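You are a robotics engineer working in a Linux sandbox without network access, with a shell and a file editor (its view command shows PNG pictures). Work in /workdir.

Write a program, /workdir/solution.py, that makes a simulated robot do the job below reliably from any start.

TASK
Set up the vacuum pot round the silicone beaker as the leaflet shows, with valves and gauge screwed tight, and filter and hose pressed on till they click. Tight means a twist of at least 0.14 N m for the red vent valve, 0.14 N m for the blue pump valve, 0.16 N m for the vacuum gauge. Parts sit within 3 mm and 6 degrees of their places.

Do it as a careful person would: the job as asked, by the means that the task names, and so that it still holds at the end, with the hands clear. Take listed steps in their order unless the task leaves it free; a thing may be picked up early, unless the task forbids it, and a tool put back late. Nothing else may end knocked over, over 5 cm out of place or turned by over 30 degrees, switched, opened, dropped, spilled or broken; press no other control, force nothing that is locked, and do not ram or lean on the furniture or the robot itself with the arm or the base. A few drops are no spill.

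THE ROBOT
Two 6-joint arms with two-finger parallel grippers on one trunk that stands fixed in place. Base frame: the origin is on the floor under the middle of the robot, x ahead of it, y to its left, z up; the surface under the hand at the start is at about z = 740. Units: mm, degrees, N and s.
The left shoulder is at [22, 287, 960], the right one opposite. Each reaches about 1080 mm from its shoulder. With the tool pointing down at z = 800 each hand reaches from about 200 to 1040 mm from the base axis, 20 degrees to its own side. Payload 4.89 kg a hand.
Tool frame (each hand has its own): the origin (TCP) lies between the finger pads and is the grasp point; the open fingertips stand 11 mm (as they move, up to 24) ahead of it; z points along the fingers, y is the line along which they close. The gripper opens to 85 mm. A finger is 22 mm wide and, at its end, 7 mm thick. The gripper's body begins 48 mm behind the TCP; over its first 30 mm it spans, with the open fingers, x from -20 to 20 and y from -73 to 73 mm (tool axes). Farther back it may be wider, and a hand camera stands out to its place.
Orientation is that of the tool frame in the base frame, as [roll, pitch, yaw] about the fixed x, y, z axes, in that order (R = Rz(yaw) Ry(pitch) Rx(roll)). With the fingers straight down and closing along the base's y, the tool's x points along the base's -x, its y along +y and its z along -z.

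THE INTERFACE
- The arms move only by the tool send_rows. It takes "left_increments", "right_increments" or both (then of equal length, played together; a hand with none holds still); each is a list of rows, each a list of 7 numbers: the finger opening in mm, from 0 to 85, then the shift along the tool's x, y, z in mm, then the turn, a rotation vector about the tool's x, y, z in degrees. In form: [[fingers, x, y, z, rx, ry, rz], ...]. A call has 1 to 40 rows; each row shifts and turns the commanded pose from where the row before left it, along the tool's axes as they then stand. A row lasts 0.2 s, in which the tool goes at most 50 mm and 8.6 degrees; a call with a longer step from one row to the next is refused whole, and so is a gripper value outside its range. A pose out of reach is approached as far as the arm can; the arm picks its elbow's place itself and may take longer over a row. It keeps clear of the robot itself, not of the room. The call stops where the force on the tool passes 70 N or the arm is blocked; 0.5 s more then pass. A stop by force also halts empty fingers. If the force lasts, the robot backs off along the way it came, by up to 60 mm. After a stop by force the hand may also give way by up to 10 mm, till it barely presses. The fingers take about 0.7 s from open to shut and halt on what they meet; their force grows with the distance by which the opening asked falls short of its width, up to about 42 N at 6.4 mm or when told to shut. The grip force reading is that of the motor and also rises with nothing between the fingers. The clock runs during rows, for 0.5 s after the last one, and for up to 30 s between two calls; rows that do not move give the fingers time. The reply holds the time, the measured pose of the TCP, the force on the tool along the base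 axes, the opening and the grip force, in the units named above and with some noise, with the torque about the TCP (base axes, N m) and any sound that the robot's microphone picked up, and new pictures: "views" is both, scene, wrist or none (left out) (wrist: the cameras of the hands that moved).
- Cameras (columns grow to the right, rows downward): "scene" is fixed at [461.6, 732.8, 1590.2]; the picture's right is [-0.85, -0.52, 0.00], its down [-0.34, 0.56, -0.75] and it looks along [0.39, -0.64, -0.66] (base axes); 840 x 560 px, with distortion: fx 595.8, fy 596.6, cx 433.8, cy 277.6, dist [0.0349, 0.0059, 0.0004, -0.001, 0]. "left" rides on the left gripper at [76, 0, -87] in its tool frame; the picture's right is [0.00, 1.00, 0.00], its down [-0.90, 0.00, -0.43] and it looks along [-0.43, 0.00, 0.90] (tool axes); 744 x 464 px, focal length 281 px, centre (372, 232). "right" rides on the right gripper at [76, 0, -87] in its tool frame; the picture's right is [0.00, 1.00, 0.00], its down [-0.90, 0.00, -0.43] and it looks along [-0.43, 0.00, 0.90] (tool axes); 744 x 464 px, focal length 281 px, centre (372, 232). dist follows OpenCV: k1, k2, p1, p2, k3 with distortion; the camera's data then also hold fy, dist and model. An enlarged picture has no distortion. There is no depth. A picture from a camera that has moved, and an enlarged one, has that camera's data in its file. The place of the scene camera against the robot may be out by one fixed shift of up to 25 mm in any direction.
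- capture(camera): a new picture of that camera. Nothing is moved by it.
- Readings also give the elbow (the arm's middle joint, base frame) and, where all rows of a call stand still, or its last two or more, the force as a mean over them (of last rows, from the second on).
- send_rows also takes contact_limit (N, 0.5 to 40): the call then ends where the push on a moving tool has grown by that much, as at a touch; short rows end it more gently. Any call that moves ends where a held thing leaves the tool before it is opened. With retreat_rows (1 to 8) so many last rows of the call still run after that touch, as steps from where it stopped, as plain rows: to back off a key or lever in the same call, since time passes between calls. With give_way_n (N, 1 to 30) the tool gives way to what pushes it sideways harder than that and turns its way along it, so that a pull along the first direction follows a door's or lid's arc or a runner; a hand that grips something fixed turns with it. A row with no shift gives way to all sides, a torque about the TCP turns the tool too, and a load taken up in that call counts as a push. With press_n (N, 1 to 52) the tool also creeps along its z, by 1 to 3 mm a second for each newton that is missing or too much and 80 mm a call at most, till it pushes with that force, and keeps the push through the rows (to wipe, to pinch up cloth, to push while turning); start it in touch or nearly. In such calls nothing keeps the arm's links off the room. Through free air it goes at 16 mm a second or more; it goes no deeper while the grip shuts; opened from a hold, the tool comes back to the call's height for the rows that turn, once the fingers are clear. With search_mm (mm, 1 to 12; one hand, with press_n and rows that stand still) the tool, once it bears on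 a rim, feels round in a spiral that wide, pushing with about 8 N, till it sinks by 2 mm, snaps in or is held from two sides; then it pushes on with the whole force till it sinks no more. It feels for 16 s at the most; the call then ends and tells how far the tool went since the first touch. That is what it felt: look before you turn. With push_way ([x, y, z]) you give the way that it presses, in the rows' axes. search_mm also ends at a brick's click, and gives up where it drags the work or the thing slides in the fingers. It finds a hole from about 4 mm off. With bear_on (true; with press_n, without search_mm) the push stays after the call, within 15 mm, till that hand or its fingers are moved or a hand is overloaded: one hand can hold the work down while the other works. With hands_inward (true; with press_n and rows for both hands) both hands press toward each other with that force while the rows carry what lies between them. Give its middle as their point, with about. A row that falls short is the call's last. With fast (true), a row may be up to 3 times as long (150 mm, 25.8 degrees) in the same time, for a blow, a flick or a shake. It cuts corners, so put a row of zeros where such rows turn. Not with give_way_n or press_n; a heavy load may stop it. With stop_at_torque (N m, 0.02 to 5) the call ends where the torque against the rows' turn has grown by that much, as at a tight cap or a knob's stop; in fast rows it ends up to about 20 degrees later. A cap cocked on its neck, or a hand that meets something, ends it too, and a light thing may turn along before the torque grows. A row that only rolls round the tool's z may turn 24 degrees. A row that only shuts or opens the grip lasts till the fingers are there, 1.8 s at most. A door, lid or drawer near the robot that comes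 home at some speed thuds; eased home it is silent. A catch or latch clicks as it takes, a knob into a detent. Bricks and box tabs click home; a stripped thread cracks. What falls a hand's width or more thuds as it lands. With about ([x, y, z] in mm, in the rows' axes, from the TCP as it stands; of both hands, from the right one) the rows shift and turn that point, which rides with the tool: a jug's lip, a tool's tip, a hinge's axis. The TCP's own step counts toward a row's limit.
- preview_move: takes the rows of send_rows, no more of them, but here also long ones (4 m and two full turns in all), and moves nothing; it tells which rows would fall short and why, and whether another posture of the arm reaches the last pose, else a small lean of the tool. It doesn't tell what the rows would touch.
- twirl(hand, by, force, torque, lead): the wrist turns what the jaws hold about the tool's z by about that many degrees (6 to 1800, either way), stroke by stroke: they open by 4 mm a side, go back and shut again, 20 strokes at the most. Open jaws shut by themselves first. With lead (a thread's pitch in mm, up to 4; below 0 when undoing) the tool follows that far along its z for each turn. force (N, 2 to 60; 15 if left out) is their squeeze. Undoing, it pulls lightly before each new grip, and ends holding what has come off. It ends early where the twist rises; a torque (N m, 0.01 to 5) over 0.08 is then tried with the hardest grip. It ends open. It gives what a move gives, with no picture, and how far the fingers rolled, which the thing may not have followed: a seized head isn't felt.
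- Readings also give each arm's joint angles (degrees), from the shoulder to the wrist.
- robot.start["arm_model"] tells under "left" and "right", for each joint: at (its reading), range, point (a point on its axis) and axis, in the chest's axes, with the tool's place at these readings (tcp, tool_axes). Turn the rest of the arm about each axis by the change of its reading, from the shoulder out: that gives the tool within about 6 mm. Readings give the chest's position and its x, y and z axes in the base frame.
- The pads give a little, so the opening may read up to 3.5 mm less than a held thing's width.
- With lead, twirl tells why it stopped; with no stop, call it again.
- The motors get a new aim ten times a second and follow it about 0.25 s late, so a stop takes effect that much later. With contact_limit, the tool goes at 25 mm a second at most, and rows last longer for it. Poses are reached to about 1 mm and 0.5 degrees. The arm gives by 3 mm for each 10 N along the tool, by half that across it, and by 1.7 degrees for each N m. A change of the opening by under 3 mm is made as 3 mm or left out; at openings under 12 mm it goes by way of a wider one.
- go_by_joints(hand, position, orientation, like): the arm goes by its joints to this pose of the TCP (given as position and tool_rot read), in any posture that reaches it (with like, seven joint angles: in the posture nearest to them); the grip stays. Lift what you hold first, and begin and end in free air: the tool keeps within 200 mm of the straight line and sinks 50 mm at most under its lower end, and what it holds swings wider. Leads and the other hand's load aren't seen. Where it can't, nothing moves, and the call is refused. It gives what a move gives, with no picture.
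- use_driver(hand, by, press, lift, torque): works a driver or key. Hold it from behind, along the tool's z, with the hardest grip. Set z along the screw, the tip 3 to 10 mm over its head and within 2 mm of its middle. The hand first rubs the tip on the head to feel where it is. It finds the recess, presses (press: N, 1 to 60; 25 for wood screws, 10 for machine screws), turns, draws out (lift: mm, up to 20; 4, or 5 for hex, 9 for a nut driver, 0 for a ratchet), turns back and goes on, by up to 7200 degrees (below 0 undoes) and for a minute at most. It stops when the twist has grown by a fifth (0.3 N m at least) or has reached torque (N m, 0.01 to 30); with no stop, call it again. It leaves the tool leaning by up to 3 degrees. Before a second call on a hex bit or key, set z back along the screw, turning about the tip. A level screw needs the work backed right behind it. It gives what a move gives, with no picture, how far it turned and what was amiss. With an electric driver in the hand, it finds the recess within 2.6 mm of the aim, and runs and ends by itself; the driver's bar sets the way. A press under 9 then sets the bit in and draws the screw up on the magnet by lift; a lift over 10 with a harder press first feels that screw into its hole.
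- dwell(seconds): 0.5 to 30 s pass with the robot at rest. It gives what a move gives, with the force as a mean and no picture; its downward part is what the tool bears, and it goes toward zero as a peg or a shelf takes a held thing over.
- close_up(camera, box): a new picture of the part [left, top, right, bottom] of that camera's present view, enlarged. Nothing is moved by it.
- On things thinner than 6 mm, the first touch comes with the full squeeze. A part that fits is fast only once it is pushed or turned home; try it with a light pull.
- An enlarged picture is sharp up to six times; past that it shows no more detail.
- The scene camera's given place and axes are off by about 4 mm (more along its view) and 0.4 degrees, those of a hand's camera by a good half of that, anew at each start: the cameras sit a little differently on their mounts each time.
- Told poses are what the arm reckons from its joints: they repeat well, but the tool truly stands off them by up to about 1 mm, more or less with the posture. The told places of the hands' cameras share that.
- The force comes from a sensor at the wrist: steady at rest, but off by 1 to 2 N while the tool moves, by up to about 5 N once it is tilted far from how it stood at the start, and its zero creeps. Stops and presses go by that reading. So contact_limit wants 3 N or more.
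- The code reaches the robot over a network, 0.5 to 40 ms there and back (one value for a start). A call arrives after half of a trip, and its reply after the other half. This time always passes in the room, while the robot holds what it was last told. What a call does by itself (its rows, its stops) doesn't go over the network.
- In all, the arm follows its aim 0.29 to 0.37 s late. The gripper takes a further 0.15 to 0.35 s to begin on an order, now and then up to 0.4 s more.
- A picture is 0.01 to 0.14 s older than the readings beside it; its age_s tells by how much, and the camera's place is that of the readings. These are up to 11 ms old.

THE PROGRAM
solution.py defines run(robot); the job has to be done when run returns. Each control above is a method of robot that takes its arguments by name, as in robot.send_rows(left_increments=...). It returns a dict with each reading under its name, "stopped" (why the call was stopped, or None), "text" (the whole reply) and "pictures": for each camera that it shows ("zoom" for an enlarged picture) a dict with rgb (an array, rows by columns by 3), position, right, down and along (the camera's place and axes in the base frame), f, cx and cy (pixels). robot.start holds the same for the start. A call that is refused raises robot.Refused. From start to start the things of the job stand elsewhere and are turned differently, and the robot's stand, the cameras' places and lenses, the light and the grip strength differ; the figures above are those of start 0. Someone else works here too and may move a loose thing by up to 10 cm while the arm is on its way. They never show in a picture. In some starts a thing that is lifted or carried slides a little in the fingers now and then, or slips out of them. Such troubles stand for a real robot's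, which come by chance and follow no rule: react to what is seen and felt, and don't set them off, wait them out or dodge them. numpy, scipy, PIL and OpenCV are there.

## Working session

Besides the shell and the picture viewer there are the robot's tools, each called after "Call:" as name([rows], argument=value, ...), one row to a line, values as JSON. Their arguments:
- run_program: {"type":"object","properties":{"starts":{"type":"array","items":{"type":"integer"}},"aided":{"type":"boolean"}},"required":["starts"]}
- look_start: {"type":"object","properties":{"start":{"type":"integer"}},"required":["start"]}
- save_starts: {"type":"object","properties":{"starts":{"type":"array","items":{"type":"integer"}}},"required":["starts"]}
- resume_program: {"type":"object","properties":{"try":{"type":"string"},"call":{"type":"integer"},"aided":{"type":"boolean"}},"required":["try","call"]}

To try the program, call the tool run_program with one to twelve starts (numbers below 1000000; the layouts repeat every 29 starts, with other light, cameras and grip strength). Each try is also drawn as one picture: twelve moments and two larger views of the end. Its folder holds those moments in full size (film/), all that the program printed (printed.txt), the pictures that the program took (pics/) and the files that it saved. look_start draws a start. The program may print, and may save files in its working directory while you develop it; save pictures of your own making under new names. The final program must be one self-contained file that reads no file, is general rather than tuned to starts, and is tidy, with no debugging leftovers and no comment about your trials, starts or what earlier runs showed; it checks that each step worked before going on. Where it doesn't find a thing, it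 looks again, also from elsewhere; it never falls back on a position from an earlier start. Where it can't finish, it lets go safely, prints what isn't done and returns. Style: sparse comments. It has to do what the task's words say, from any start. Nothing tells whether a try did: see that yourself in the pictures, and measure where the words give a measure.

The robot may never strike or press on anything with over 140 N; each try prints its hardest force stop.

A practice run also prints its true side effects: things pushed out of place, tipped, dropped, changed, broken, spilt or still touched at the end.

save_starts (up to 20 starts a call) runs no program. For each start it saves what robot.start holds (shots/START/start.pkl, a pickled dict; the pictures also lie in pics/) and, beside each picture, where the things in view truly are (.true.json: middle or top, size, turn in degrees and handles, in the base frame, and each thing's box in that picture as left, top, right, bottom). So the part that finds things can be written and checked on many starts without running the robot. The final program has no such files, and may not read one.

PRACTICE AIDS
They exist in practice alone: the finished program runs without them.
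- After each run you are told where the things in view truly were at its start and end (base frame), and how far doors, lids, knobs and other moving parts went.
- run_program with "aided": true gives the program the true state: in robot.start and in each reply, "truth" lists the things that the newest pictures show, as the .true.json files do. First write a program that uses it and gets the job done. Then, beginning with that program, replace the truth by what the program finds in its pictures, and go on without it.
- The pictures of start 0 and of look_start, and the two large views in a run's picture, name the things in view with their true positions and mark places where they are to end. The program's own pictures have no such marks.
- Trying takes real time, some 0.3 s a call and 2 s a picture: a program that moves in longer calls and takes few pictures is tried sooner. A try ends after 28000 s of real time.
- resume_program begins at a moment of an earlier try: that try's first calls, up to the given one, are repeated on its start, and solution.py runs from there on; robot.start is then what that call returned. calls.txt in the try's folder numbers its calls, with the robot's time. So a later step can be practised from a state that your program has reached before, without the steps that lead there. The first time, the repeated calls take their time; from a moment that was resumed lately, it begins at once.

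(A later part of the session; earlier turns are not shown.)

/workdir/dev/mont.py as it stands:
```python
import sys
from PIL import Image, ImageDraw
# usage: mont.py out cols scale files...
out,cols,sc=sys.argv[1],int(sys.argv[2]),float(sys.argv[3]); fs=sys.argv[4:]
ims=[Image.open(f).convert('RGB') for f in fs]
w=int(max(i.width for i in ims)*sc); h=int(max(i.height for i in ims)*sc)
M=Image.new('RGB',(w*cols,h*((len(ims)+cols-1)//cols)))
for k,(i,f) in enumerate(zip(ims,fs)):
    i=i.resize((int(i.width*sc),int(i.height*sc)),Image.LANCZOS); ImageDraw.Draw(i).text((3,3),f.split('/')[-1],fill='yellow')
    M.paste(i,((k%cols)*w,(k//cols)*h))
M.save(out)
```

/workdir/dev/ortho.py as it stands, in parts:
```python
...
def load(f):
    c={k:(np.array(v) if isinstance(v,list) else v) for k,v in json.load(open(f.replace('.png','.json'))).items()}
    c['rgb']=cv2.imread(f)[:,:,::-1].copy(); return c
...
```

View /workdir/v/a.png

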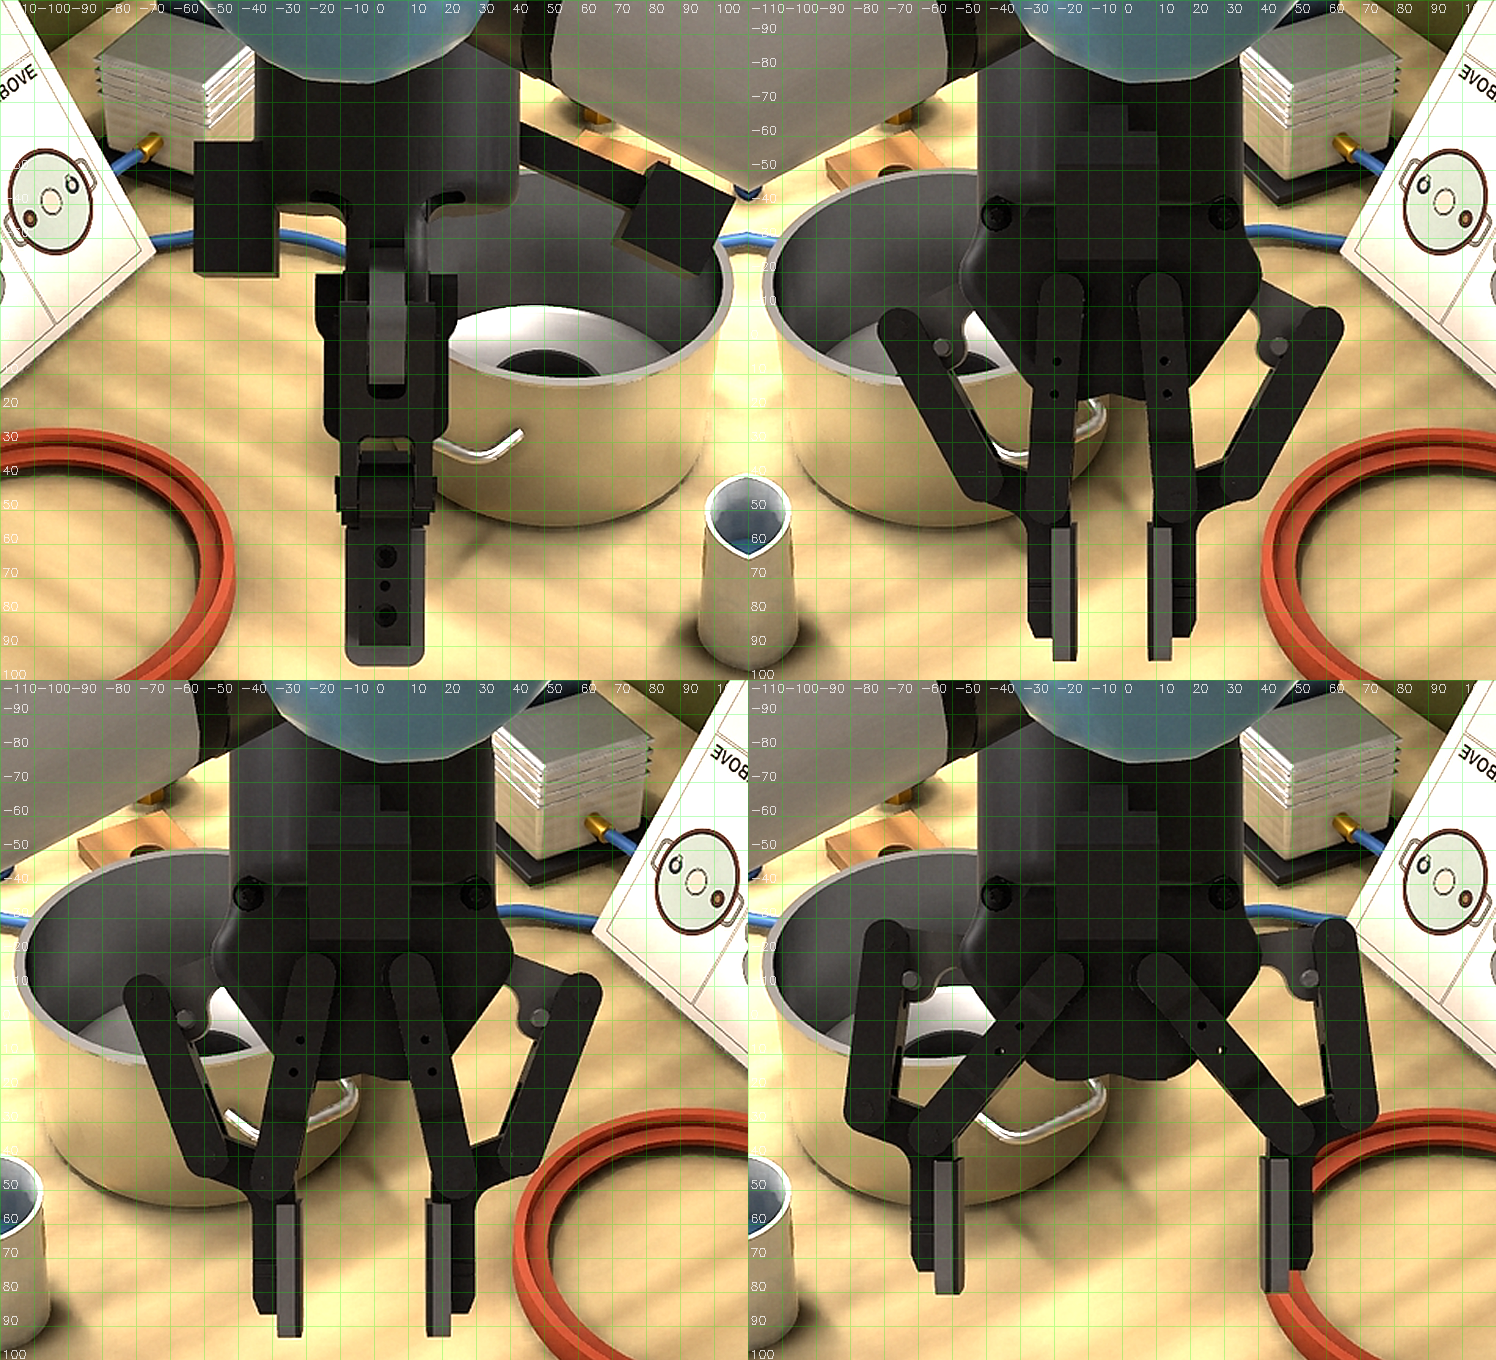

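```bash
cd /workdir; python3 - <<'E'
import pickle,numpy as np
for s in (0,3,9,17):
    r=pickle.load(open(f'shots/{s}/start.pkl','rb'))
    print(s,r['chest position'] if 'chest position' in r else [k for k in r if 'chest' in k], r['left_position'],r['right_position'],r['left_tool_rot'],r['right_tool_rot'])
print(r.keys()); 
for j in r['arm_model']['left'].items(): print(j)
A=[]
for s in range(29):
    r=pickle.load(open(f'shots/{s}/start.pkl','rb')); A.append(r['left_position']+r['right_position']+r['chest position'])
print(np.min(A,0),np.max(A,0))
E
cat runs/014_start0/calls.txt | sed -n 144,160p; python3 dev/mont.py v/a.png 2 0.9 runs/001_start0/pics/00[1-4]_zoom.png
```

```text
0 [0.1, -0.1, 960.0] [441.8, 172.3, 1235.6] [591.9, -324.4, 1164.2] [-180.0, 0.0, -180.0] [180.0, 0.0, 180.0]
3 [0.1, 0.0, 959.9] [519.6, 209.9, 1168.8] [493.3, -266.3, 1210.9] [-180.0, 0.0, 179.9] [-180.0, 0.0, 179.9]
9 [0.1, 0.0, 959.9] [371.9, 110.8, 1240.1] [486.5, -278.0, 1172.1] [-180.0, 0.0, 180.0] [-180.0, 0.0, -180.0]
17 [0.2, 0.1, 959.8] [505.4, 242.1, 1178.9] [531.3, -177.6, 1178.9] [180.0, 0.0, 179.9] [180.0, 0.0, 180.0]
dict_keys(['stopped', 'text', 'clock', 'left_position', 'left_tool_rot', 'left_wrist_force', 'left_wrist_torque', 'left_gripper_width', 'left_grasp_force', 'left_joint angles', 'left_elbow', 'right_position', 'right_tool_rot', 'right_wrist_force', 'right_wrist_torque', 'right_gripper_width', 'right_grasp_force', 'right_joint angles', 'right_elbow', 'chest position', 'chest axes', 'pictures', 'arm_model'])
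('at', [5.51, -4.07, 0.0, 88.68, 84.65, 89.97, 5.44])
('range', [[-170.0, 170.0], [-95.0, 112.0], [0.0, 0.0], [2.0, 164.0], [-66.0, 273.0], [-170.0, 170.0], [-175.0, 175.0]])
('point', [[60.0, 420.0, 0.0], [46.8, 282.6, 0.0], [46.8, 282.6, 0.0], [29.3, 415.9, 423.9], [417.8, 378.5, 460.7], [405.6, 252.0, 460.7], [505.2, 242.4, 360.8]])
('axis', [[0.0, 0.0, -1.0], [0.096, 0.9954, 0.0], [0.0, 0.0, 0.0], [0.096, 0.9954, 0.0], [-0.096, -0.9954, 0.0], [0.9954, -0.096, 0.0007], [-0.0007, 0.0005, 1.0]])
('slides', [False, False, False, False, False, False, False])
('tcp', [505.3, 242.3, 218.8])
('tool_axes', [[-1.0, 0.0012, -0.0007], [0.0012, 1.0, -0.0005], [0.0007, -0.0005, -1.0]])
[ 3.7190e+02  1.1080e+02  1.1446e+03  4.3610e+02 -3.2440e+02  1.1544e+03
 -2.0000e-01 -2.0000e-01  9.5980e+02] [ 6.0360e+02  3.0070e+02  1.2405e+03  5.9190e+02 -1.1290e+02  1.2482e+03
  2.0000e-01  2.0000e-01  9.6020e+02]
144 232.9 s send_rows
145 233.8 s send_rows
146 235.0 s send_rows
147 235.1 s capture
148 235.1 s close_up
149 236.6 s send_rows
150 236.6 s capture
151 236.6 s close_up
152 238.3 s send_rows
153 238.3 s capture
154 240.0 s send_rows
155 240.0 s capture
156 242.7 s send_rows
157 242.7 s capture
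158 242.8 s close_up
159 242.8 s capture
160 242.8 s close_up
```

View /workdir/v/a.png

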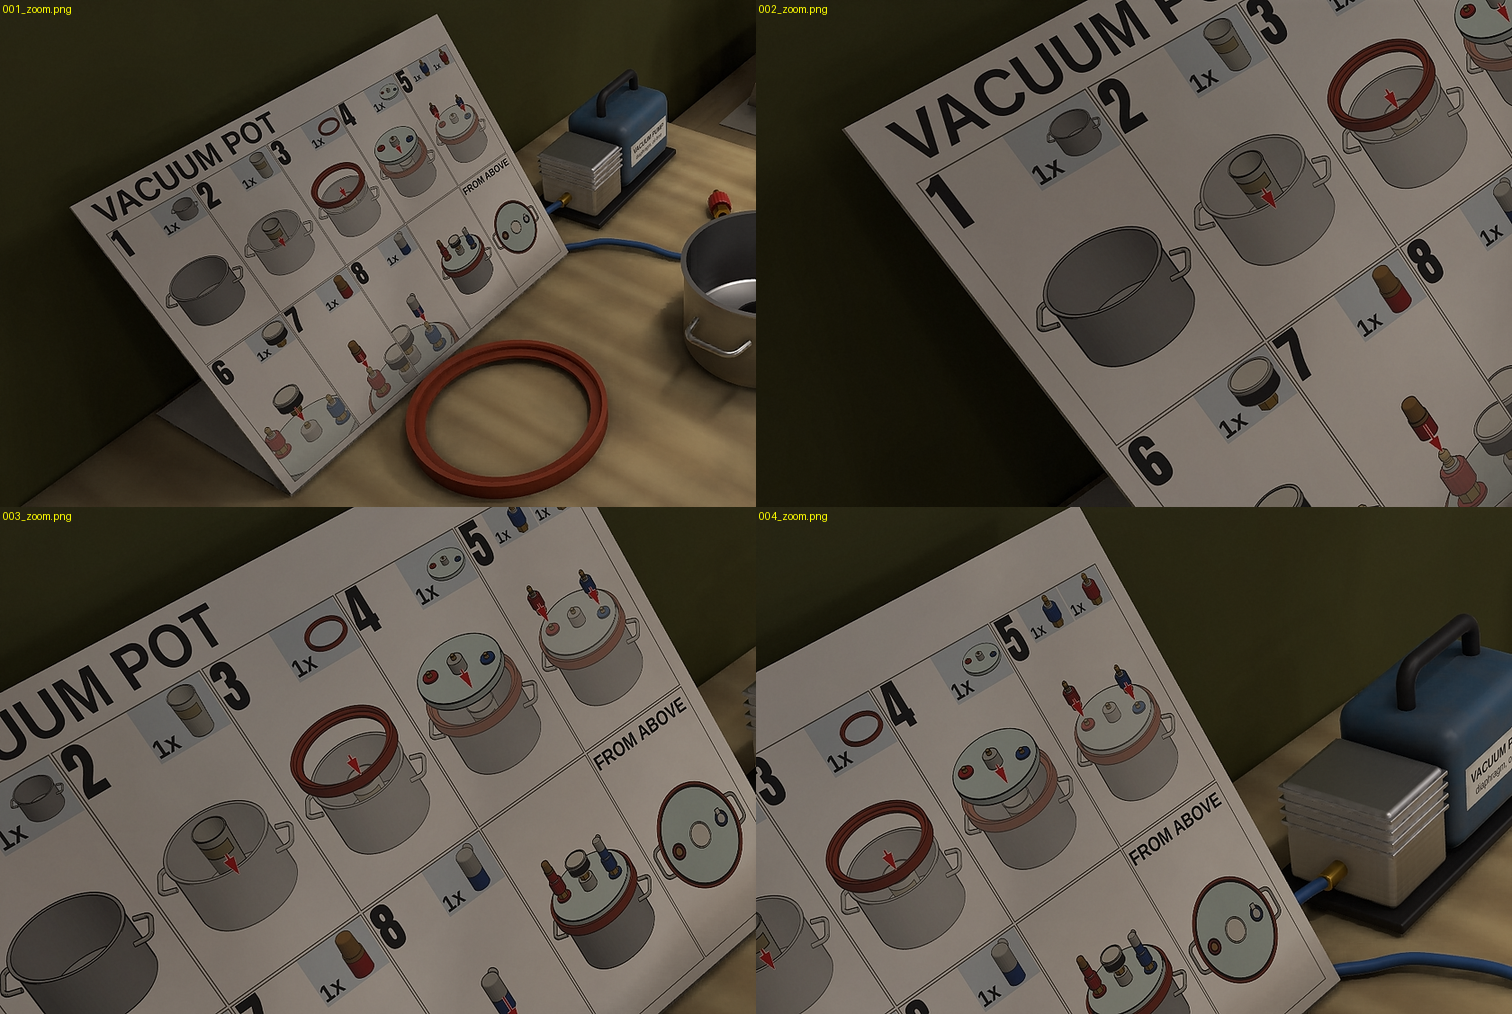

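```bash
mkdir -p /workdir/src; cd /workdir; cat > src/a_geometry.py <<'E'
"""Sets up the vacuum pot: beaker, gasket, lid, valves, gauge, filter and hose.

Units are mm, degrees, N and N m. Poses are 4 x 4 matrices in the base frame. A part's own
frame has its origin in the middle of its foot and its z along its axis.
"""
from dataclasses import dataclass, replace
from itertools import product

import cv2
import numpy as np
from scipy.spatial.transform import Rotation

X, Y, Z = np.eye(3)
NO_SPHERES = np.zeros((0, 4))


class Trouble(Exception):
    """A step did not work."""


# ---------------------------------------------------------------- geometry

def unit(v):
    return v / np.linalg.norm(v, axis=-1, keepdims=True)


def length(v):
    return float(np.linalg.norm(v))


def heading(angle):
    a = np.radians(angle)
    return np.stack([np.cos(a), np.sin(a), 0 * a], -1)


def azimuth(v):
    return np.degrees(np.arctan2(v[..., 1], v[..., 0]))


def wrap(angle):
    return (angle + 180) % 360 - 180


def angle_between(a, b):
    return np.degrees(np.arccos(np.clip(unit(a) @ unit(b), -1, 1)))


def turn(vector):
    return Rotation.from_rotvec(vector, degrees=True).as_matrix()


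def turn_vector(R):
    return Rotation.from_matrix(R).as_rotvec(degrees=True)


def pose(R, point):
    T = np.zeros(np.broadcast_shapes(np.shape(R)[:-2], np.shape(point)[:-1]) + (4, 4))
    T[..., :3, :3], T[..., :3, 3], T[..., 3, 3] = R, point, 1
    return T


def upright(point, yaw=0.0):
    return pose(turn(np.multiply.outer(yaw, Z)), point)


def lying(point, towards):
    axis = heading(towards)
    return pose(np.c_[Z, np.cross(axis, Z), axis], point)


def shifted(T, by):
    return pose(T[..., :3, :3], T[..., :3, 3] + by)


def backed(T, distance):
    return shifted(T, -distance * T[..., :3, 2])


def about(point, vector):
    R = turn(vector)
    return pose(R, point - R @ point)


def apply(T, points):
    return points @ T[:3, :3].T + T[:3, 3]


def leaning(towards, lean, camera_high=True):
    """Tool orientation with the wrist leaning towards an azimuth."""
    out, sin, cos = heading(towards), np.sin(np.radians(lean)), np.cos(np.radians(lean))
    z = -out * sin - Z * cos
    x = (Z * sin - out * cos) * (1 if camera_high else -1)
    return np.c_[x, np.cross(z, x), z]


def between(A, B, step, swing, laps=0):
    """Poses from A to B; the turn about the vertical is made as such, so level things stay level."""
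    qz, qw = Rotation.from_matrix(B[:3, :3] @ A[:3, :3].T).as_quat()[2:]
    yaw = wrap(2 * np.degrees(np.arctan2(qz, qw))) + 360 * laps
    rest = turn_vector(A[:3, :3].T @ turn(-yaw * Z) @ B[:3, :3])
    way = B[:3, 3] - A[:3, 3]
    rate = np.hypot(yaw, length(rest)) + abs(rest @ A[2, :3])
    count = int(np.ceil(max(1, length(way) / step, rate / swing)))
    t = np.arange(1, count + 1)[:, None] / count
    return pose(turn(t * yaw * Z) @ A[:3, :3] @ turn(t * rest), A[:3, 3] + t * way)


# ---------------------------------------------------------------- the hand's shape

def fingertip(opening):
    """How far the fingertips stand ahead of the TCP."""
    return np.sqrt(57.15 ** 2 - (opening / 2 - 6) ** 2) - 32.83


def hand_boxes(opening):
    """Low and high corners in the tool frame, for the half of the hand with y > 0."""
    gap, tip = opening / 2, fingertip(opening)
    return np.array([
        [[-11, gap, tip - 38], [11, gap + 7, tip]],
        [[-11, gap, tip - 45], [11, gap + 14, tip - 7]],
        [[-15, gap, tip - 60], [15, gap + 31, tip - 44]],
        [[-19, 0, -58], [19, min(gap + 42, 78), min(tip - 58, -44)]],
        [[-21, 0, -100], [21, 75, -55]],
        [[-38, 0, -150], [38, 42, -100]],
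        [[66, 0, -122], [100, 15, -89]],
        [[38, 0, -134], [75, 8, -108]],
        [[-58, 0, -128], [-32, 15, -88]]])


def corners(boxes):
    return np.stack([boxes[..., choice, [0, 1, 2]] for choice in product((0, 1), repeat=3)], -2)


def box_distance(points, low, high):
    out = np.maximum(low - points, points - high)
    return np.linalg.norm(np.maximum(out, 0), axis=-1) + np.minimum(out.max(-1), 0)


def segment_distance(points, a, b):
    d, v = (b - a)[:, None], points - a[:, None]
    t = np.clip((v * d).sum(-1) / (d * d).sum(-1), 0, 1)
    return np.linalg.norm(v - t[..., None] * d, axis=-1)
E
cat > src/c_arm.py <<'E'


# ---------------------------------------------------------------- arms

UPPER_ARM, FOREARM, WRIST_OFFSET, WRIST_LINK, HAND_LENGTH = 425.0, 392.0, 134.0, 100.0, 242.1
JOINT_LOW = np.array([-160, -80, 12, -55, 22, -171])
JOINT_HIGH = np.array([160, 105, 150, 255, 158, 171])


@dataclass
class Room:
    """What an arm has to keep clear of: the table top and spheres (x, y, z, radius)."""
    table: float
    spheres: np.ndarray


class Arm:
    def __init__(self, robot, name):
        self.robot, self.name = robot, name
        self.side = 1 if name == "left" else -1
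        self.base = np.add(robot.start["chest position"], robot.start["arm_model"][name]["point"][0])
        self.reply = robot.start
        self.aim = self.pose
        self.opening = min(85.0, self.width)
        self.load = NO_SPHERES
        self.floor = None

    def reading(self, what):
        return np.asarray(self.reply[f"{self.name}_{what}"], float)

    @property
    def pose(self):
        return pose(Rotation.from_euler("xyz", self.reading("tool_rot"), degrees=True).as_matrix(),
                    self.reading("position"))

    @property
    def width(self):
        return float(self.reading("gripper_width"))

    def solve(self, T):
        """Joint angles, the points elbow to flange, and whether each pose is within reach."""
        x, z = T[:, :3, 0], T[:, :3, 2]
        wrist = T[:, :3, 3] - HAND_LENGTH * z - self.base
        radius = np.maximum(np.hypot(wrist[:, 0], wrist[:, 1]), WRIST_OFFSET)
        pan = azimuth(wrist) + self.side * np.degrees(np.arcsin(WRIST_OFFSET / radius))
        out, across = heading(pan), heading(pan + 90)
        link = unit(np.cross(z, across) + 1e-9)
        bend = wrist - WRIST_LINK * link
        far, high = (bend * out).sum(1), bend[:, 2]
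        cosine = (far ** 2 + high ** 2 - UPPER_ARM ** 2 - FOREARM ** 2) / (2 * UPPER_ARM * FOREARM)
        q3 = np.arccos(np.clip(cosine, -1, 1))
        q2 = np.arctan2(far, high) - np.arctan2(FOREARM * np.sin(q3), UPPER_ARM + FOREARM * np.cos(q3))
        droop = (np.arctan2((link * out).sum(1), link[:, 2]) + np.pi / 2) % (2 * np.pi) - np.pi / 2
        q5 = np.arccos(-self.side * (z * across).sum(1))
        q6 = self.side * np.arctan2((np.cross(link, x) * z).sum(1), -(link * x).sum(1))
        q = np.c_[-self.side * pan, np.degrees(np.c_[q2, q3, q2 + q3 + np.pi / 2 - droop, q5, q6])]
        elbow = UPPER_ARM * (np.sin(q2)[:, None] * out + np.cos(q2)[:, None] * Z)
        chain = np.stack([elbow, bend + self.side * WRIST_OFFSET * across, bend, wrist, wrist + 55 * z], 1)
        reachable = (radius > 300) & (q > JOINT_LOW).all(1) & (q < JOINT_HIGH).all(1)
        return q, chain + self.base, reachable

    def clearance(self, T, room, opening=None, load=NO_SPHERES, tips_to_table=0.0):
        """Least distance of arm, hand and load from the room at each pose; -inf out of reach."""
        _, chain, reachable = self.solve(T)
        result = np.full(len(T), -np.inf)
        if not reachable.any():
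            return result
        T, chain = T[reachable], chain[reachable]
        centres, radii = room.spheres[:, :3], room.spheres[:, 3]
        boxes = hand_boxes(self.width if opening is None else opening)
        points = corners(boxes)
        heights = np.concatenate([points, points * [1, -1, 1]], 1) @ T[:, 2, :3].T + T[:, 2, 3] - room.table
        heights[:2] += tips_to_table
        gap = np.minimum(heights.min((0, 1)), chain[:, 1:, 2].min(1) - 65 - room.table)
        if len(load):
            gap = np.minimum(gap, (T[:, 2, :3] @ load[:, :3].T - load[:, 3]).min(1) + T[:, 2, 3] - room.table)
        for i, (tool, links) in enumerate(zip(T, chain)):
            if gap[i] < 0 or not len(radii):
                continue
            local = (centres - tool[:3, 3]) @ tool[:3, :3]
            near = np.linalg.norm(local, axis=1) - radii < 230
            tall = centres[:, 2] + radii > links[:, 2].min() - 110
            if near.any():
                mirrored = np.c_[local[near, 0], abs(local[near, 1]), local[near, 2]]
                gap[i] = min(gap[i], (box_distance(mirrored[:, None], boxes[:, 0], boxes[:, 1]).min(1) - radii[near]).min())
                if len(load):
                    apart = np.linalg.norm(local[near, None] - load[:, :3], axis=2) - load[:, 3]
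                    gap[i] = min(gap[i], (apart.min(1) - radii[near]).min())
            if tall.any():
                gap[i] = min(gap[i], (segment_distance(centres[tall], links[:-1], links[1:]) - radii[tall] - 62).min())
        result[reachable] = gap
        return result

    def follows(self, path):
        q, _, reachable = self.solve(path)
        return reachable[1:].all() and abs(np.diff(q, axis=0)).max() < 40

    def send(self, rows, **options):
        for first in range(0, len(rows), 40):
            batch = [[float(v) for v in row] for row in rows[first:first + 40]]
            self.reply = self.robot.send_rows(**{f"{self.name}_increments": batch}, **options)
            for row in batch:
                self.aim = self.aim @ pose(turn(row[4:]), row[1:4])
            short = "out of reach" in self.reply["text"]
            if self.reply["stopped"] or short or "press_n" in options:
                self.aim = self.pose
            if self.reply["stopped"] or short:
                return False
        return True

    def play(self, path, **options):
        """Runs through the poses; tells whether it got to the last one."""
        steps = np.linalg.inv(np.concatenate([self.aim[None], path[:-1]])) @ path
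        rows = np.c_[np.full(len(path), self.opening), steps[:, :3, 3], turn_vector(steps[:, :3, :3])]
        return self.send(rows, **options)

    def line(self, goal, step=20.0, **options):
        return self.play(between(self.aim, goal, step, 8.0), **options)

    def rest(self, rows=3, **options):
        return self.send([[self.opening, 0, 0, 0, 0, 0, 0]] * rows, **options)

    def grip(self, opening):
        self.opening = opening
        self.rest(1)
        return self.width

    def route(self, goal, room, opening=None, step=45.0, swing=8.2, level=False):
        """A clear path from the present aim to the goal, or None."""
        start = self.aim
        ends = self.clearance(np.array([start, goal]), room, opening, self.load)
        if ends[1] == -np.inf:
            return None
        spare = np.minimum(ends - 1.5, 20).clip(-100)

        def leg(A, B):
            for laps in (0, 1, -1):
                path = between(A, B, step, swing, laps)
                if self.follows(np.concatenate([A[None], path])):
                    fine = between(A, B, 15, 5, laps)
                    away = [np.linalg.norm(fine[:, :3, 3] - end[:3, 3], axis=1) for end in (start, goal)]
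                    need = np.minimum(20, np.minimum(spare[0] + 0.15 * away[0], spare[1] + 0.15 * away[1]))
                    return path if (self.clearance(fine, room, opening, self.load) >= need).all() else None
            return None

        def raised(T, height, inward):
            toward_base = unit((self.base - T[:3, 3]) * [1, 1, 0])
            return shifted(T, max(0, room.table + height - T[2, 3]) * Z + inward * toward_base)

        def detours():
            yield []
            for height, inward in product((120, 180, 240, 300), (0, 50, 120)):
                up, over = raised(start, height, inward), raised(goal, height, inward)
                yield [up]
                yield [over]
                yield [up, over]
            rng = np.random.default_rng(0)
            for _ in range(150):
                height = rng.uniform(170, 340)
                middle = self.base + rng.uniform(450, 720) * heading(-self.side * rng.uniform(0, 35))
                middle[2] = room.table + height + 30
                yaw = rng.uniform(-180, 180)
                R = turn(yaw * Z) @ start[:3, :3] if level else leaning(yaw, 0)
                up, over = (raised(T, height, rng.uniform(0, 150)) for T in (start, goal))
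                yield [up, pose(R, middle), over]

        for stops in detours():
            stops = [T for T in stops if not np.allclose(T, start) and not np.allclose(T, goal)]
            if stops and not self.solve(np.array(stops))[2].all():
                continue
            legs = []
            for A, B in zip([start] + stops, stops + [goal]):
                legs.append(leg(A, B))
                if legs[-1] is None:
                    break
            else:
                return np.concatenate(legs)
        return None
E
cat > dev/dbg.py <<'E'
np.set_printoptions(precision=2, suppress=True, linewidth=200)
def truth(r): return {t['name']:t for t in r.get('truth',[])}
def extra(r):
    return [l.replace('the commanded pose now lies on the row\'s line, as far along as the tool got','') for l in r['text'].split('\n') if not l.startswith(('left_','right_','clock','chest')) and 'joints allow' not in l]
def show(a,what=''):
    print(a.name,what,'at',a.pose[:3,3],'err',a.pose[:3,3]-a.aim[:3,3],'F',a.reading('wrist_force'),'Tq',a.reading('wrist_torque'),'w',a.width,a.reading('grasp_force'),'t',a.reply['clock'],extra(a.reply))
def pj(c,P):
    d=np.asarray(P,float)-c['position']; z=d@c['along']
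    return c['cx']+c['f']*(d@c['right'])/z, c['cy']+c['f']*(d@c['down'])/z
def tw(a,*names,P=None,half=30):
    r=a.robot.capture(camera=a.name); t=truth(r)
    for n in t:
        if any(k in n for k in names): print('   truth',n,t[n]['centre'],t[n]['yaw'],t[n]['tilt'],t[n]['foot_top_z'])
    if P is not None:
        c=r['pictures'][a.name]; u,v=pj(c,P); h=half*c['f']/((np.array(P)-c['position'])@c['along'])
        a.robot.close_up(camera=a.name,box=[int(x) for x in (max(0,u-h*1.6),max(0,v-h),min(744,u+h*1.6),min(464,v+h))])
    return t
def ring(c,r,z,rr,n): return np.c_[np.array([c[0],c[1],z])+r*heading(np.arange(n)*360/n),np.full(n,rr)]
E
cat > dev/e12.py <<'E'
def run(robot):
    R=Arm(robot,'right'); R.opening=0
    port=np.array([785.6,-30.2,0]); P=(787,30)
    room=Room(878,np.vstack([ring(P,85,986,12,30),ring(P,40,986,12,12),[[785.6,-30,1040,16]]]))
    n=heading(-104); base=np.array([775.6,-210.8,887.5])
    G=leaning(-104,45); p=base+4.7*n+2.3*Z-fingertip(19)*G[:,2]
    off=G.T@(base-p)
    H=leaning(-100,45,False); o=H@off
    path=R.route(pose(H,port+[0,0,1085]-o),room); print(len(path)); R.play(path); show(R)
    tw(R,'coupler','block','gauge','filter',P=port+[0,0,1070])
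    R.line(pose(H,port+[0,0,1058]-o),8); tw(R,'coupler',P=port+[0,0,1058])
    for zz in np.arange(1057,1034,-1.):
        R.line(pose(H,port+[0,0,zz]-o)); show(R,f'{zz} base {apply(R.pose,off)}')
        if R.reading('wrist_force')[2]>40: break
    tw(R,'coupler','lid','gasket','blue pump',P=port+[0,0,1050])
E
cat src/a_geometry.py src/c_arm.py dev/dbg.py dev/e12.py > solution.py
```

```text
(no output)
```

Call:
resume_program(try="014_start0", call=154, aided=true)

```text
start 0: the program ran to its end; ended at 268 s after 31 calls; force stops 0; side effects: vp plug is still touched; picture: runs/016_start0/film.png
truly, at the start (base frame, mm): vacuum pot middle [787.0, 30.0, 929.0], turned -92.0 degrees; silicone beaker middle [633.0, 115.0, 918.0], turned 71.0 degrees; rubber gasket middle [940.0, 270.0, 887.0], turned -90.0 degrees; acrylic lid middle [712.0, 385.0, 899.0], turned -22.0 degrees; red vent valve middle [940.0, -144.0, 891.0], turned 129.0 degrees; blue pump valve middle [616.0, -77.0, 891.0], turned -62.0 degrees; vacuum gauge middle [893.0, -247.0, 897.0], turned 138.0 degrees; air filter middle [719.0, -233.0, 887.0], turned 106.0 degrees; blue hose coupler middle [766.0, -227.0, 886.0], turned 166.0 degrees; gauge block middle [855.0, -170.0, 885.0], turned -90.0 degrees
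truly, at the end (base frame, mm): vacuum pot middle [787.0, 30.0, 929.0], turned -93.0 degrees; silicone beaker middle [789.0, 30.0, 926.0], turned 71.0 degrees; rubber gasket middle [787.0, 28.0, 982.0], turned -91.0 degrees; acrylic lid middle [788.0, 30.0, 1005.0], turned -92.0 degrees; red vent valve middle [940.0, -144.0, 891.0], turned 129.0 degrees; blue pump valve middle [785.0, -30.0, 1029.0], turned -133.0 degrees; vacuum gauge middle [893.0, -247.0, 897.0], turned 138.0 degrees; blue hose coupler middle [790.0, -31.0, 1060.0], turned -92.0 degrees; blue vacuum hose middle [924.0, -25.0, 932.0]; gauge block middle [855.0, -170.0, 885.0], turned -90.0 degrees; vacuum pump middle [1100.0, -124.0, 944.0], turned -87.0 degrees
[]
right 1048.0 base [ 784.98  -31.41 1047.48] at [ 781.6  -50.3 1069.5] err [-0.63 -0.97 -0.32] F [ 0.9 -1.3 -0.3] Tq [-0.1   0.06 -0.05] w 18.9 41.9 t 256.0 []
right 1047.0 base [ 784.83  -31.7  1046.68] at [ 781.5  -50.6 1068.7] err [-0.73 -1.27 -0.12] F [ 0.2 -0.3 -0.6] Tq [-0.1   0.1  -0.02] w 18.9 41.5 t 256.9 []
right 1046.0 base [ 784.93  -31.5  1045.48] at [ 781.6  -50.4 1067.5] err [-0.63 -1.07 -0.32] F [ 0.3 -0.4 -0.7] Tq [-0.07  0.12 -0.02] w 18.9 41.9 t 257.8 []
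right 1045.0 base [ 785.43  -31.4  1044.98] at [ 782.1  -50.3 1067. ] err [-0.13 -0.97  0.18] F [-1.2 -1.1 -0.1] Tq [-0.05  0.12  0.02] w 18.9 42.2 t 258.7 []
right 1044.0 base [ 785.18  -31.41 1043.98] at [ 781.8  -50.3 1066. ] err [-0.43 -0.97  0.18] F [ 1.4 -1.4 -0.7] Tq [-0.08  0.1  -0.03] w 18.9 41.9 t 259.6 []
right 1043.0 base [ 785.23  -31.4  1042.78] at [ 781.9  -50.3 1064.8] err [-0.33 -0.97 -0.02] F [ 0.3 -0.3 -0.5] Tq [-0.08  0.07 -0.04] w 18.9 41.5 t 260.4 []
right 1042.0 base [ 785.23  -31.8  1041.88] at [ 781.9  -50.7 1063.9] err [-0.33 -1.37  0.08] F [ 0.1  0.  -0.6] Tq [-0.11  0.06 -0.06] w 18.9 41.9 t 261.3 []
right 1041.0 base [ 785.06  -31.57 1041.61] at [ 781.7  -50.5 1063.6] err [-0.53 -1.17  0.78] F [ 0.7 -0.1  1.6] Tq [-0.07  0.06 -0.04] w 18.9 41.5 t 262.2 []
right 1040.0 base [ 784.97  -31.59 1041.58] at [ 781.6  -50.6 1063.5] err [-0.63 -1.27  1.68] F [0.1 0.2 3.9] Tq [ 0.    0.01 -0.06] w 18.9 42.1 t 263.1 []
right 1039.0 base [ 784.99  -31.66 1041.51] at [ 781.6  -50.7 1063.4] err [-0.63 -1.37  2.58] F [0.2 0.5 5.9] Tq [ 0.02  0.02 -0.06] w 18.9 41.9 t 263.9 []
right 1038.0 base [ 785.05  -31.43 1041.45] at [ 781.6  -50.5 1063.3] err [-0.63 -1.17  3.48] F [0.1 0.5 7.3] Tq [ 0.08  0.01 -0.06] w 18.9 41.8 t 264.8 []
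right 1037.0 base [ 784.95  -31.53 1041.45] at [ 781.5  -50.6 1063.3] err [-0.73 -1.27  4.48] F [0.1 0.5 7.5] Tq [ 0.04  0.01 -0.05] w 18.9 41.4 t 265.7 []
right 1036.0 base [ 785.05  -31.41 1041.45] at [ 781.6  -50.6 1063.2] err [-0.63 -1.27  5.38] F [ 0.   0.5 11.4] Tq [ 0.11  0.   -0.07] w 18.9 42.2 t 266.7 []
right 1035.0 base [ 784.99  -31.48 1041.38] at [ 781.5  -50.7 1063.1] err [-0.73 -1.37  6.28] F [ 0.2  0.1 11.2] Tq [ 0.12  0.02 -0.04] w 18.9 41.7 t 267.6 []
   truth rubber gasket [787.0, 28.0, 982.0] -91.0 0 [973.0, 991.0]
   truth acrylic lid [788.0, 30.0, 1005.0] -92.0 0 [984.0, 1027.0]
   truth blue pump valve [785.0, -30.0, 1029.0] -133.0 0 [1002.0, 1055.0]
   truth blue hose coupler [790.0, -31.0, 1060.0] -92.0 0 [1042.0, 1078.0]
```

```bash
cd /workdir; cut -c1-200 runs/016_start0/printed.txt | head -22; cd runs/016_start0/pics; python3 ../../../dev/mont.py ../../../v/a.png 3 0.75 $(ls *.png | tail -n 6)
```

```text
25
right  at [ 782.1  -49.9 1106.1] err [-0.13 -0.57 -0.72] F [ 0.3 -0.8 -1.4] Tq [-0.04  0.09 -0.04] w 18.9 41.7 t 245.7 []
   truth vacuum gauge [893.0, -247.0, 897.0] 138.0 0 [878.0, 917.0]
   truth blue hose coupler [791.0, -30.0, 1103.0] -92.0 1 [1085.0, 1121.0]
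   truth gauge block [855.0, -170.0, 885.0] -90.0 0 [878.0, 892.0]
   truth blue hose coupler [790.0, -30.0, 1076.0] -92.0 1 [1058.0, 1094.0]
right 1057.0 base [ 785.33  -31.4  1056.48] at [ 782.   -50.3 1078.5] err [-0.23 -0.97 -0.32] F [ 0.9 -0.2 -1.2] Tq [-0.06  0.13  0.06] w 18.9 41.9 t 248.2 []
right 1056.0 base [ 785.53  -31.3  1055.58] at [ 782.2  -50.2 1077.6] err [-0.03 -0.87 -0.22] F [ 0.4 -0.2 -1.1] Tq [-0.06  0.09 -0.01] w 18.9 41.7 t 249.1 []
right 1055.0 base [ 784.93  -30.7  1054.48] at [ 781.6  -49.6 1076.5] err [-0.63 -0.27 -0.32] F [ 0.5  0.2 -0.8] Tq [-0.13  0.11  0.  ] w 18.9 41.7 t 249.9 []
right 1054.0 base [ 784.93  -30.8  1053.48] at [ 781.6  -49.7 1075.5] err [-0.63 -0.37 -0.32] F [ 1.   0.3 -0.6] Tq [-0.15  0.17  0.05] w 18.9 42.0 t 250.8 []
right 1053.0 base [ 785.13  -31.   1052.48] at [ 781.8  -49.9 1074.5] err [-0.43 -0.57 -0.32] F [ 0.7  0.  -0.9] Tq [-0.1   0.15  0.03] w 18.9 42.2 t 251.7 []
right 1052.0 base [ 785.23  -31.1  1051.48] at [ 781.9  -50.  1073.5] err [-0.33 -0.67 -0.32] F [ 0.7 -0.2 -0.7] Tq [-0.09  0.16  0.03] w 18.9 41.8 t 252.6 []
right 1051.0 base [ 785.03  -31.4  1050.48] at [ 781.7  -50.3 1072.5] err [-0.53 -0.97 -0.32] F [ 0.5 -0.2 -0.7] Tq [-0.09  0.12  0.  ] w 18.9 42.1 t 253.4 []
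right 1050.0 base [ 785.23  -31.5  1049.48] at [ 781.9  -50.4 1071.5] err [-0.33 -1.07 -0.32] F [ 1.  -0.5 -0.4] Tq [-0.09  0.16  0.06] w 18.9 41.5 t 254.3 []
right 1049.0 base [ 785.03  -31.6  1048.38] at [ 781.7  -50.5 1070.4] err [-0.53 -1.17 -0.42] F [ 1.  -0.4 -0.8] Tq [-0.07  0.17  0.06] w 18.9 41.5 t 255.2 []
right 1048.0 base [ 784.98  -31.41 1047.48] at [ 781.6  -50.3 1069.5] err [-0.63 -0.97 -0.32] F [ 0.9 -1.3 -0.3] Tq [-0.1   0.06 -0.05] w 18.9 41.9 t 256.0 []
right 1047.0 base [ 784.83  -31.7  1046.68] at [ 781.5  -50.6 1068.7] err [-0.73 -1.27 -0.12] F [ 0.2 -0.3 -0.6] Tq [-0.1   0.1  -0.02] w 18.9 41.5 t 256.9 []
right 1046.0 base [ 784.93  -31.5  1045.48] at [ 781.6  -50.4 1067.5] err [-0.63 -1.07 -0.32] F [ 0.3 -0.4 -0.7] Tq [-0.07  0.12 -0.02] w 18.9 41.9 t 257.8 []
right 1045.0 base [ 785.43  -31.4  1044.98] at [ 782.1  -50.3 1067. ] err [-0.13 -0.97  0.18] F [-1.2 -1.1 -0.1] Tq [-0.05  0.12  0.02] w 18.9 42.2 t 258.7 []
right 1044.0 base [ 785.18  -31.41 1043.98] at [ 781.8  -50.3 1066. ] err [-0.43 -0.97  0.18] F [ 1.4 -1.4 -0.7] Tq [-0.08  0.1  -0.03] w 18.9 41.9 t 259.6 []
right 1043.0 base [ 785.23  -31.4  1042.78] at [ 781.9  -50.3 1064.8] err [-0.33 -0.97 -0.02] F [ 0.3 -0.3 -0.5] Tq [-0.08  0.07 -0.04] w 18.9 41.5 t 260.4 []
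right 1042.0 base [ 785.23  -31.8  1041.88] at [ 781.9  -50.7 1063.9] err [-0.33 -1.37  0.08] F [ 0.1  0.  -0.6] Tq [-0.11  0.06 -0.06] w 18.9 41.9 t 261.3 []
```

View /workdir/v/a.png

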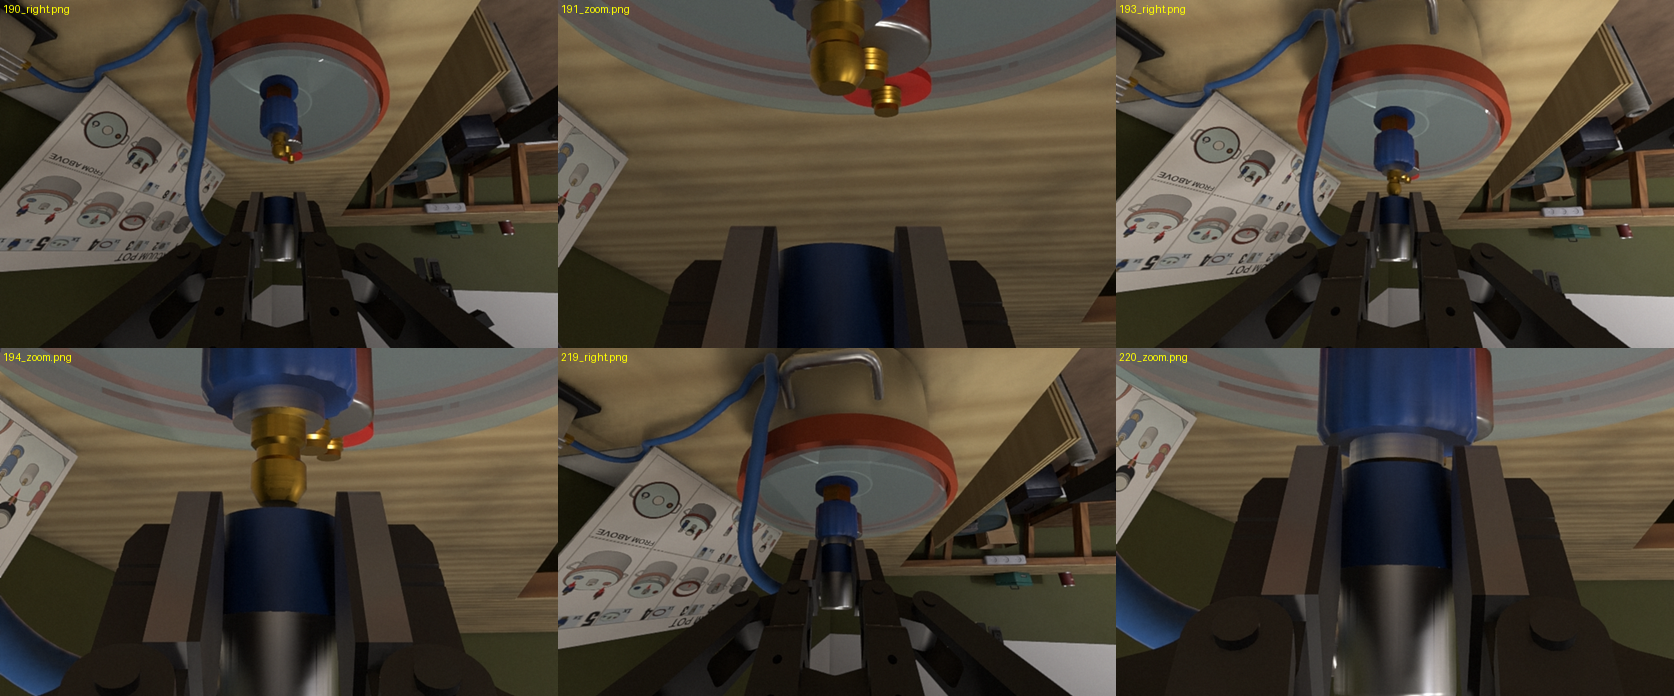

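```bash
cd /workdir; tail -3 runs/016_start0/calls.txt; cat > dev/e13.py <<'E'
def run(robot):
    R=Arm(robot,'right'); R.opening=0
    port=np.array([785.3,-30.5,0]); P=(787,30)
    R.aim=shifted(R.pose,[0.3,0.5,-6])*1
    R.aim=R.pose
    for i in range(14):
        R.line(shifted(R.aim,-1.5*Z)); show(R,i)
        if R.reading('wrist_force')[2]>45 or 'click' in R.reply['text']: break
    tw(R,'coupler','lid','gasket','blue pump',P=port+[0,0,1050])
    R.line(shifted(R.aim,(R.pose[2,3]-R.aim[2,3])*Z)); show(R,'relax')
    for i in range(3):
        R.line(about(port,5*Z)@R.aim); show(R,'swivel'); tw(R,'coupler','lid','blue pump')
    R.line(about(port,-15*Z)@R.aim); show(R,'back')
    for i in range(2):
        R.line(shifted(R.aim,1*Z)); show(R,'pull')
    tw(R,'coupler','lid','blue pump')
    R.grip(30); R.line(backed(R.aim,50)); tw(R,'coupler','lid','blue pump',P=port+[0,0,1050])
E
cat src/a_geometry.py src/c_arm.py dev/dbg.py dev/e13.py > solution.py
```

```text
183 267.6 s send_rows
184 267.6 s capture
185 267.7 s close_up
```

Call:
resume_program(try="016_start0", call=183, aided=true)

```text
start 0: the program ran to its end; ended at 289 s after 31 calls; force stops 0; side effects: none; picture: runs/017_start0/film.png
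truly, at the start (base frame, mm): vacuum pot middle [787.0, 30.0, 929.0], turned -92.0 degrees; silicone beaker middle [633.0, 115.0, 918.0], turned 71.0 degrees; rubber gasket middle [940.0, 270.0, 887.0], turned -90.0 degrees; acrylic lid middle [712.0, 385.0, 899.0], turned -22.0 degrees; red vent valve middle [940.0, -144.0, 891.0], turned 129.0 degrees; blue pump valve middle [616.0, -77.0, 891.0], turned -62.0 degrees; vacuum gauge middle [893.0, -247.0, 897.0], turned 138.0 degrees; air filter middle [719.0, -233.0, 887.0], turned 106.0 degrees; blue hose coupler middle [766.0, -227.0, 886.0], turned 166.0 degrees; gauge block middle [855.0, -170.0, 885.0], turned -90.0 degrees
truly, at the end (base frame, mm): vacuum pot middle [787.0, 30.0, 929.0], turned -93.0 degrees; silicone beaker middle [789.0, 30.0, 926.0], turned 71.0 degrees; rubber gasket middle [787.0, 28.0, 982.0], turned -91.0 degrees; acrylic lid middle [788.0, 29.0, 1005.0], turned -92.0 degrees; red vent valve middle [940.0, -144.0, 891.0], turned 129.0 degrees; blue pump valve middle [785.0, -30.0, 1029.0], turned -133.0 degrees; vacuum gauge middle [893.0, -247.0, 897.0], turned 138.0 degrees; blue hose coupler middle [790.0, -31.0, 1059.0], turned -92.0 degrees; blue vacuum hose middle [924.0, -25.0, 932.0]; gauge block middle [855.0, -170.0, 885.0], turned -90.0 degrees; vacuum pump middle [1100.0, -124.0, 944.0], turned -87.0 degrees
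q [ 0.59  0.19 -0.07] w 18.9 41.8 t 278.1 []
right 12 at [ 781.7  -51.  1057.1] err [ 0.1 -0.1 13.5] F [-1.2 -1.  38.5] Tq [ 0.62  0.21 -0.05] w 18.9 41.6 t 278.9 []
right 13 at [ 781.6  -51.1 1057. ] err [-0.  -0.2 14.9] F [ 2.8  1.3 41.8] Tq [ 0.69  0.22 -0.04] w 18.9 42.3 t 279.8 []
   truth rubber gasket [787.0, 28.0, 982.0] -91.0 0 [973.0, 991.0]
   truth acrylic lid [788.0, 29.0, 1005.0] -92.0 0 [984.0, 1027.0]
   truth blue pump valve [785.0, -30.0, 1029.0] -133.0 0 [1002.0, 1055.0]
   truth blue hose coupler [790.0, -31.0, 1059.0] -92.0 0 [1041.0, 1077.0]
right relax at [ 781.8  -50.8 1057.4] err [0.2 0.1 0.4] F [-0.3 -2.3 15.1] Tq [ 0.38  0.03 -0.02] w 18.9 41.9 t 280.8 []
right swivel at [ 783.6  -51.1 1057.4] err [0.21 0.04 0.4 ] F [-2.4 -0.5 15.2] Tq [ 0.27  0.13 -0.12] w 18.9 41.2 t 281.6 []
   truth acrylic lid [788.0, 29.0, 1005.0] -92.0 0 [984.0, 1027.0]
   truth blue pump valve [785.0, -30.0, 1029.0] -128.0 0 [1002.0, 1055.0]
   truth blue hose coupler [790.0, -30.0, 1059.0] -87.0 0 [1041.0, 1077.0]
right swivel at [ 785.3  -51.  1057.5] err [0.1  0.23 0.5 ] F [-1.  -0.4 15.2] Tq [0.18 0.26 0.  ] w 18.9 42.0 t 282.6 []
   truth acrylic lid [788.0, 29.0, 1005.0] -92.0 0 [984.0, 1027.0]
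   truth blue pump valve [785.0, -30.0, 1029.0] -123.0 0 [1002.0, 1055.0]
   truth blue hose coupler [790.0, -30.0, 1059.0] -82.0 0 [1041.0, 1077.0]
right swivel at [ 787.4  -50.9 1057.5] err [0.39 0.26 0.5 ] F [-1.8  0.4 16.3] Tq [0.14 0.29 0.09] w 18.9 41.6 t 283.5 []
   truth acrylic lid [788.0, 29.0, 1005.0] -92.0 0 [984.0, 1027.0]
   truth blue pump valve [785.0, -30.0, 1029.0] -118.0 0 [1002.0, 1055.0]
   truth blue hose coupler [790.0, -29.0, 1059.0] -77.0 0 [1041.0, 1077.0]
right back at [ 781.8  -50.9 1057.4] err [ 0.2 -0.   0.4] F [ 0.5 -1.1 14.9] Tq [0.33 0.06 0.15] w 18.9 42.2 t 284.6 []
right pull at [ 781.7  -50.9 1057.4] err [ 0.1 -0.  -0.6] F [ 2.1 -1.6 13. ] Tq [0.33 0.02 0.11] w 18.9 41.5 t 285.4 []
right pull at [ 781.7  -50.9 1057.4] err [ 0.1 -0.  -1.6] F [ 2.6 -1.8 11.1] Tq [0.3  0.05 0.13] w 18.9 41.7 t 286.3 []
   truth acrylic lid [788.0, 29.0, 1005.0] -92.0 0 [984.0, 1027.0]
   truth blue pump valve [785.0, -30.0, 1029.0] -133.0 0 [1002.0, 1055.0]
   truth blue hose coupler [790.0, -31.0, 1059.0] -92.0 0 [1041.0, 1077.0]
   truth acrylic lid [788.0, 29.0, 1005.0] -92.0 0 [984.0, 1027.0]
   truth blue pump valve [785.0, -30.0, 1029.0] -133.0 0 [1002.0, 1055.0]
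   truth blue hose coupler [790.0, -31.0, 1059.0] -92.0 0 [1041.0, 1077.0]
```

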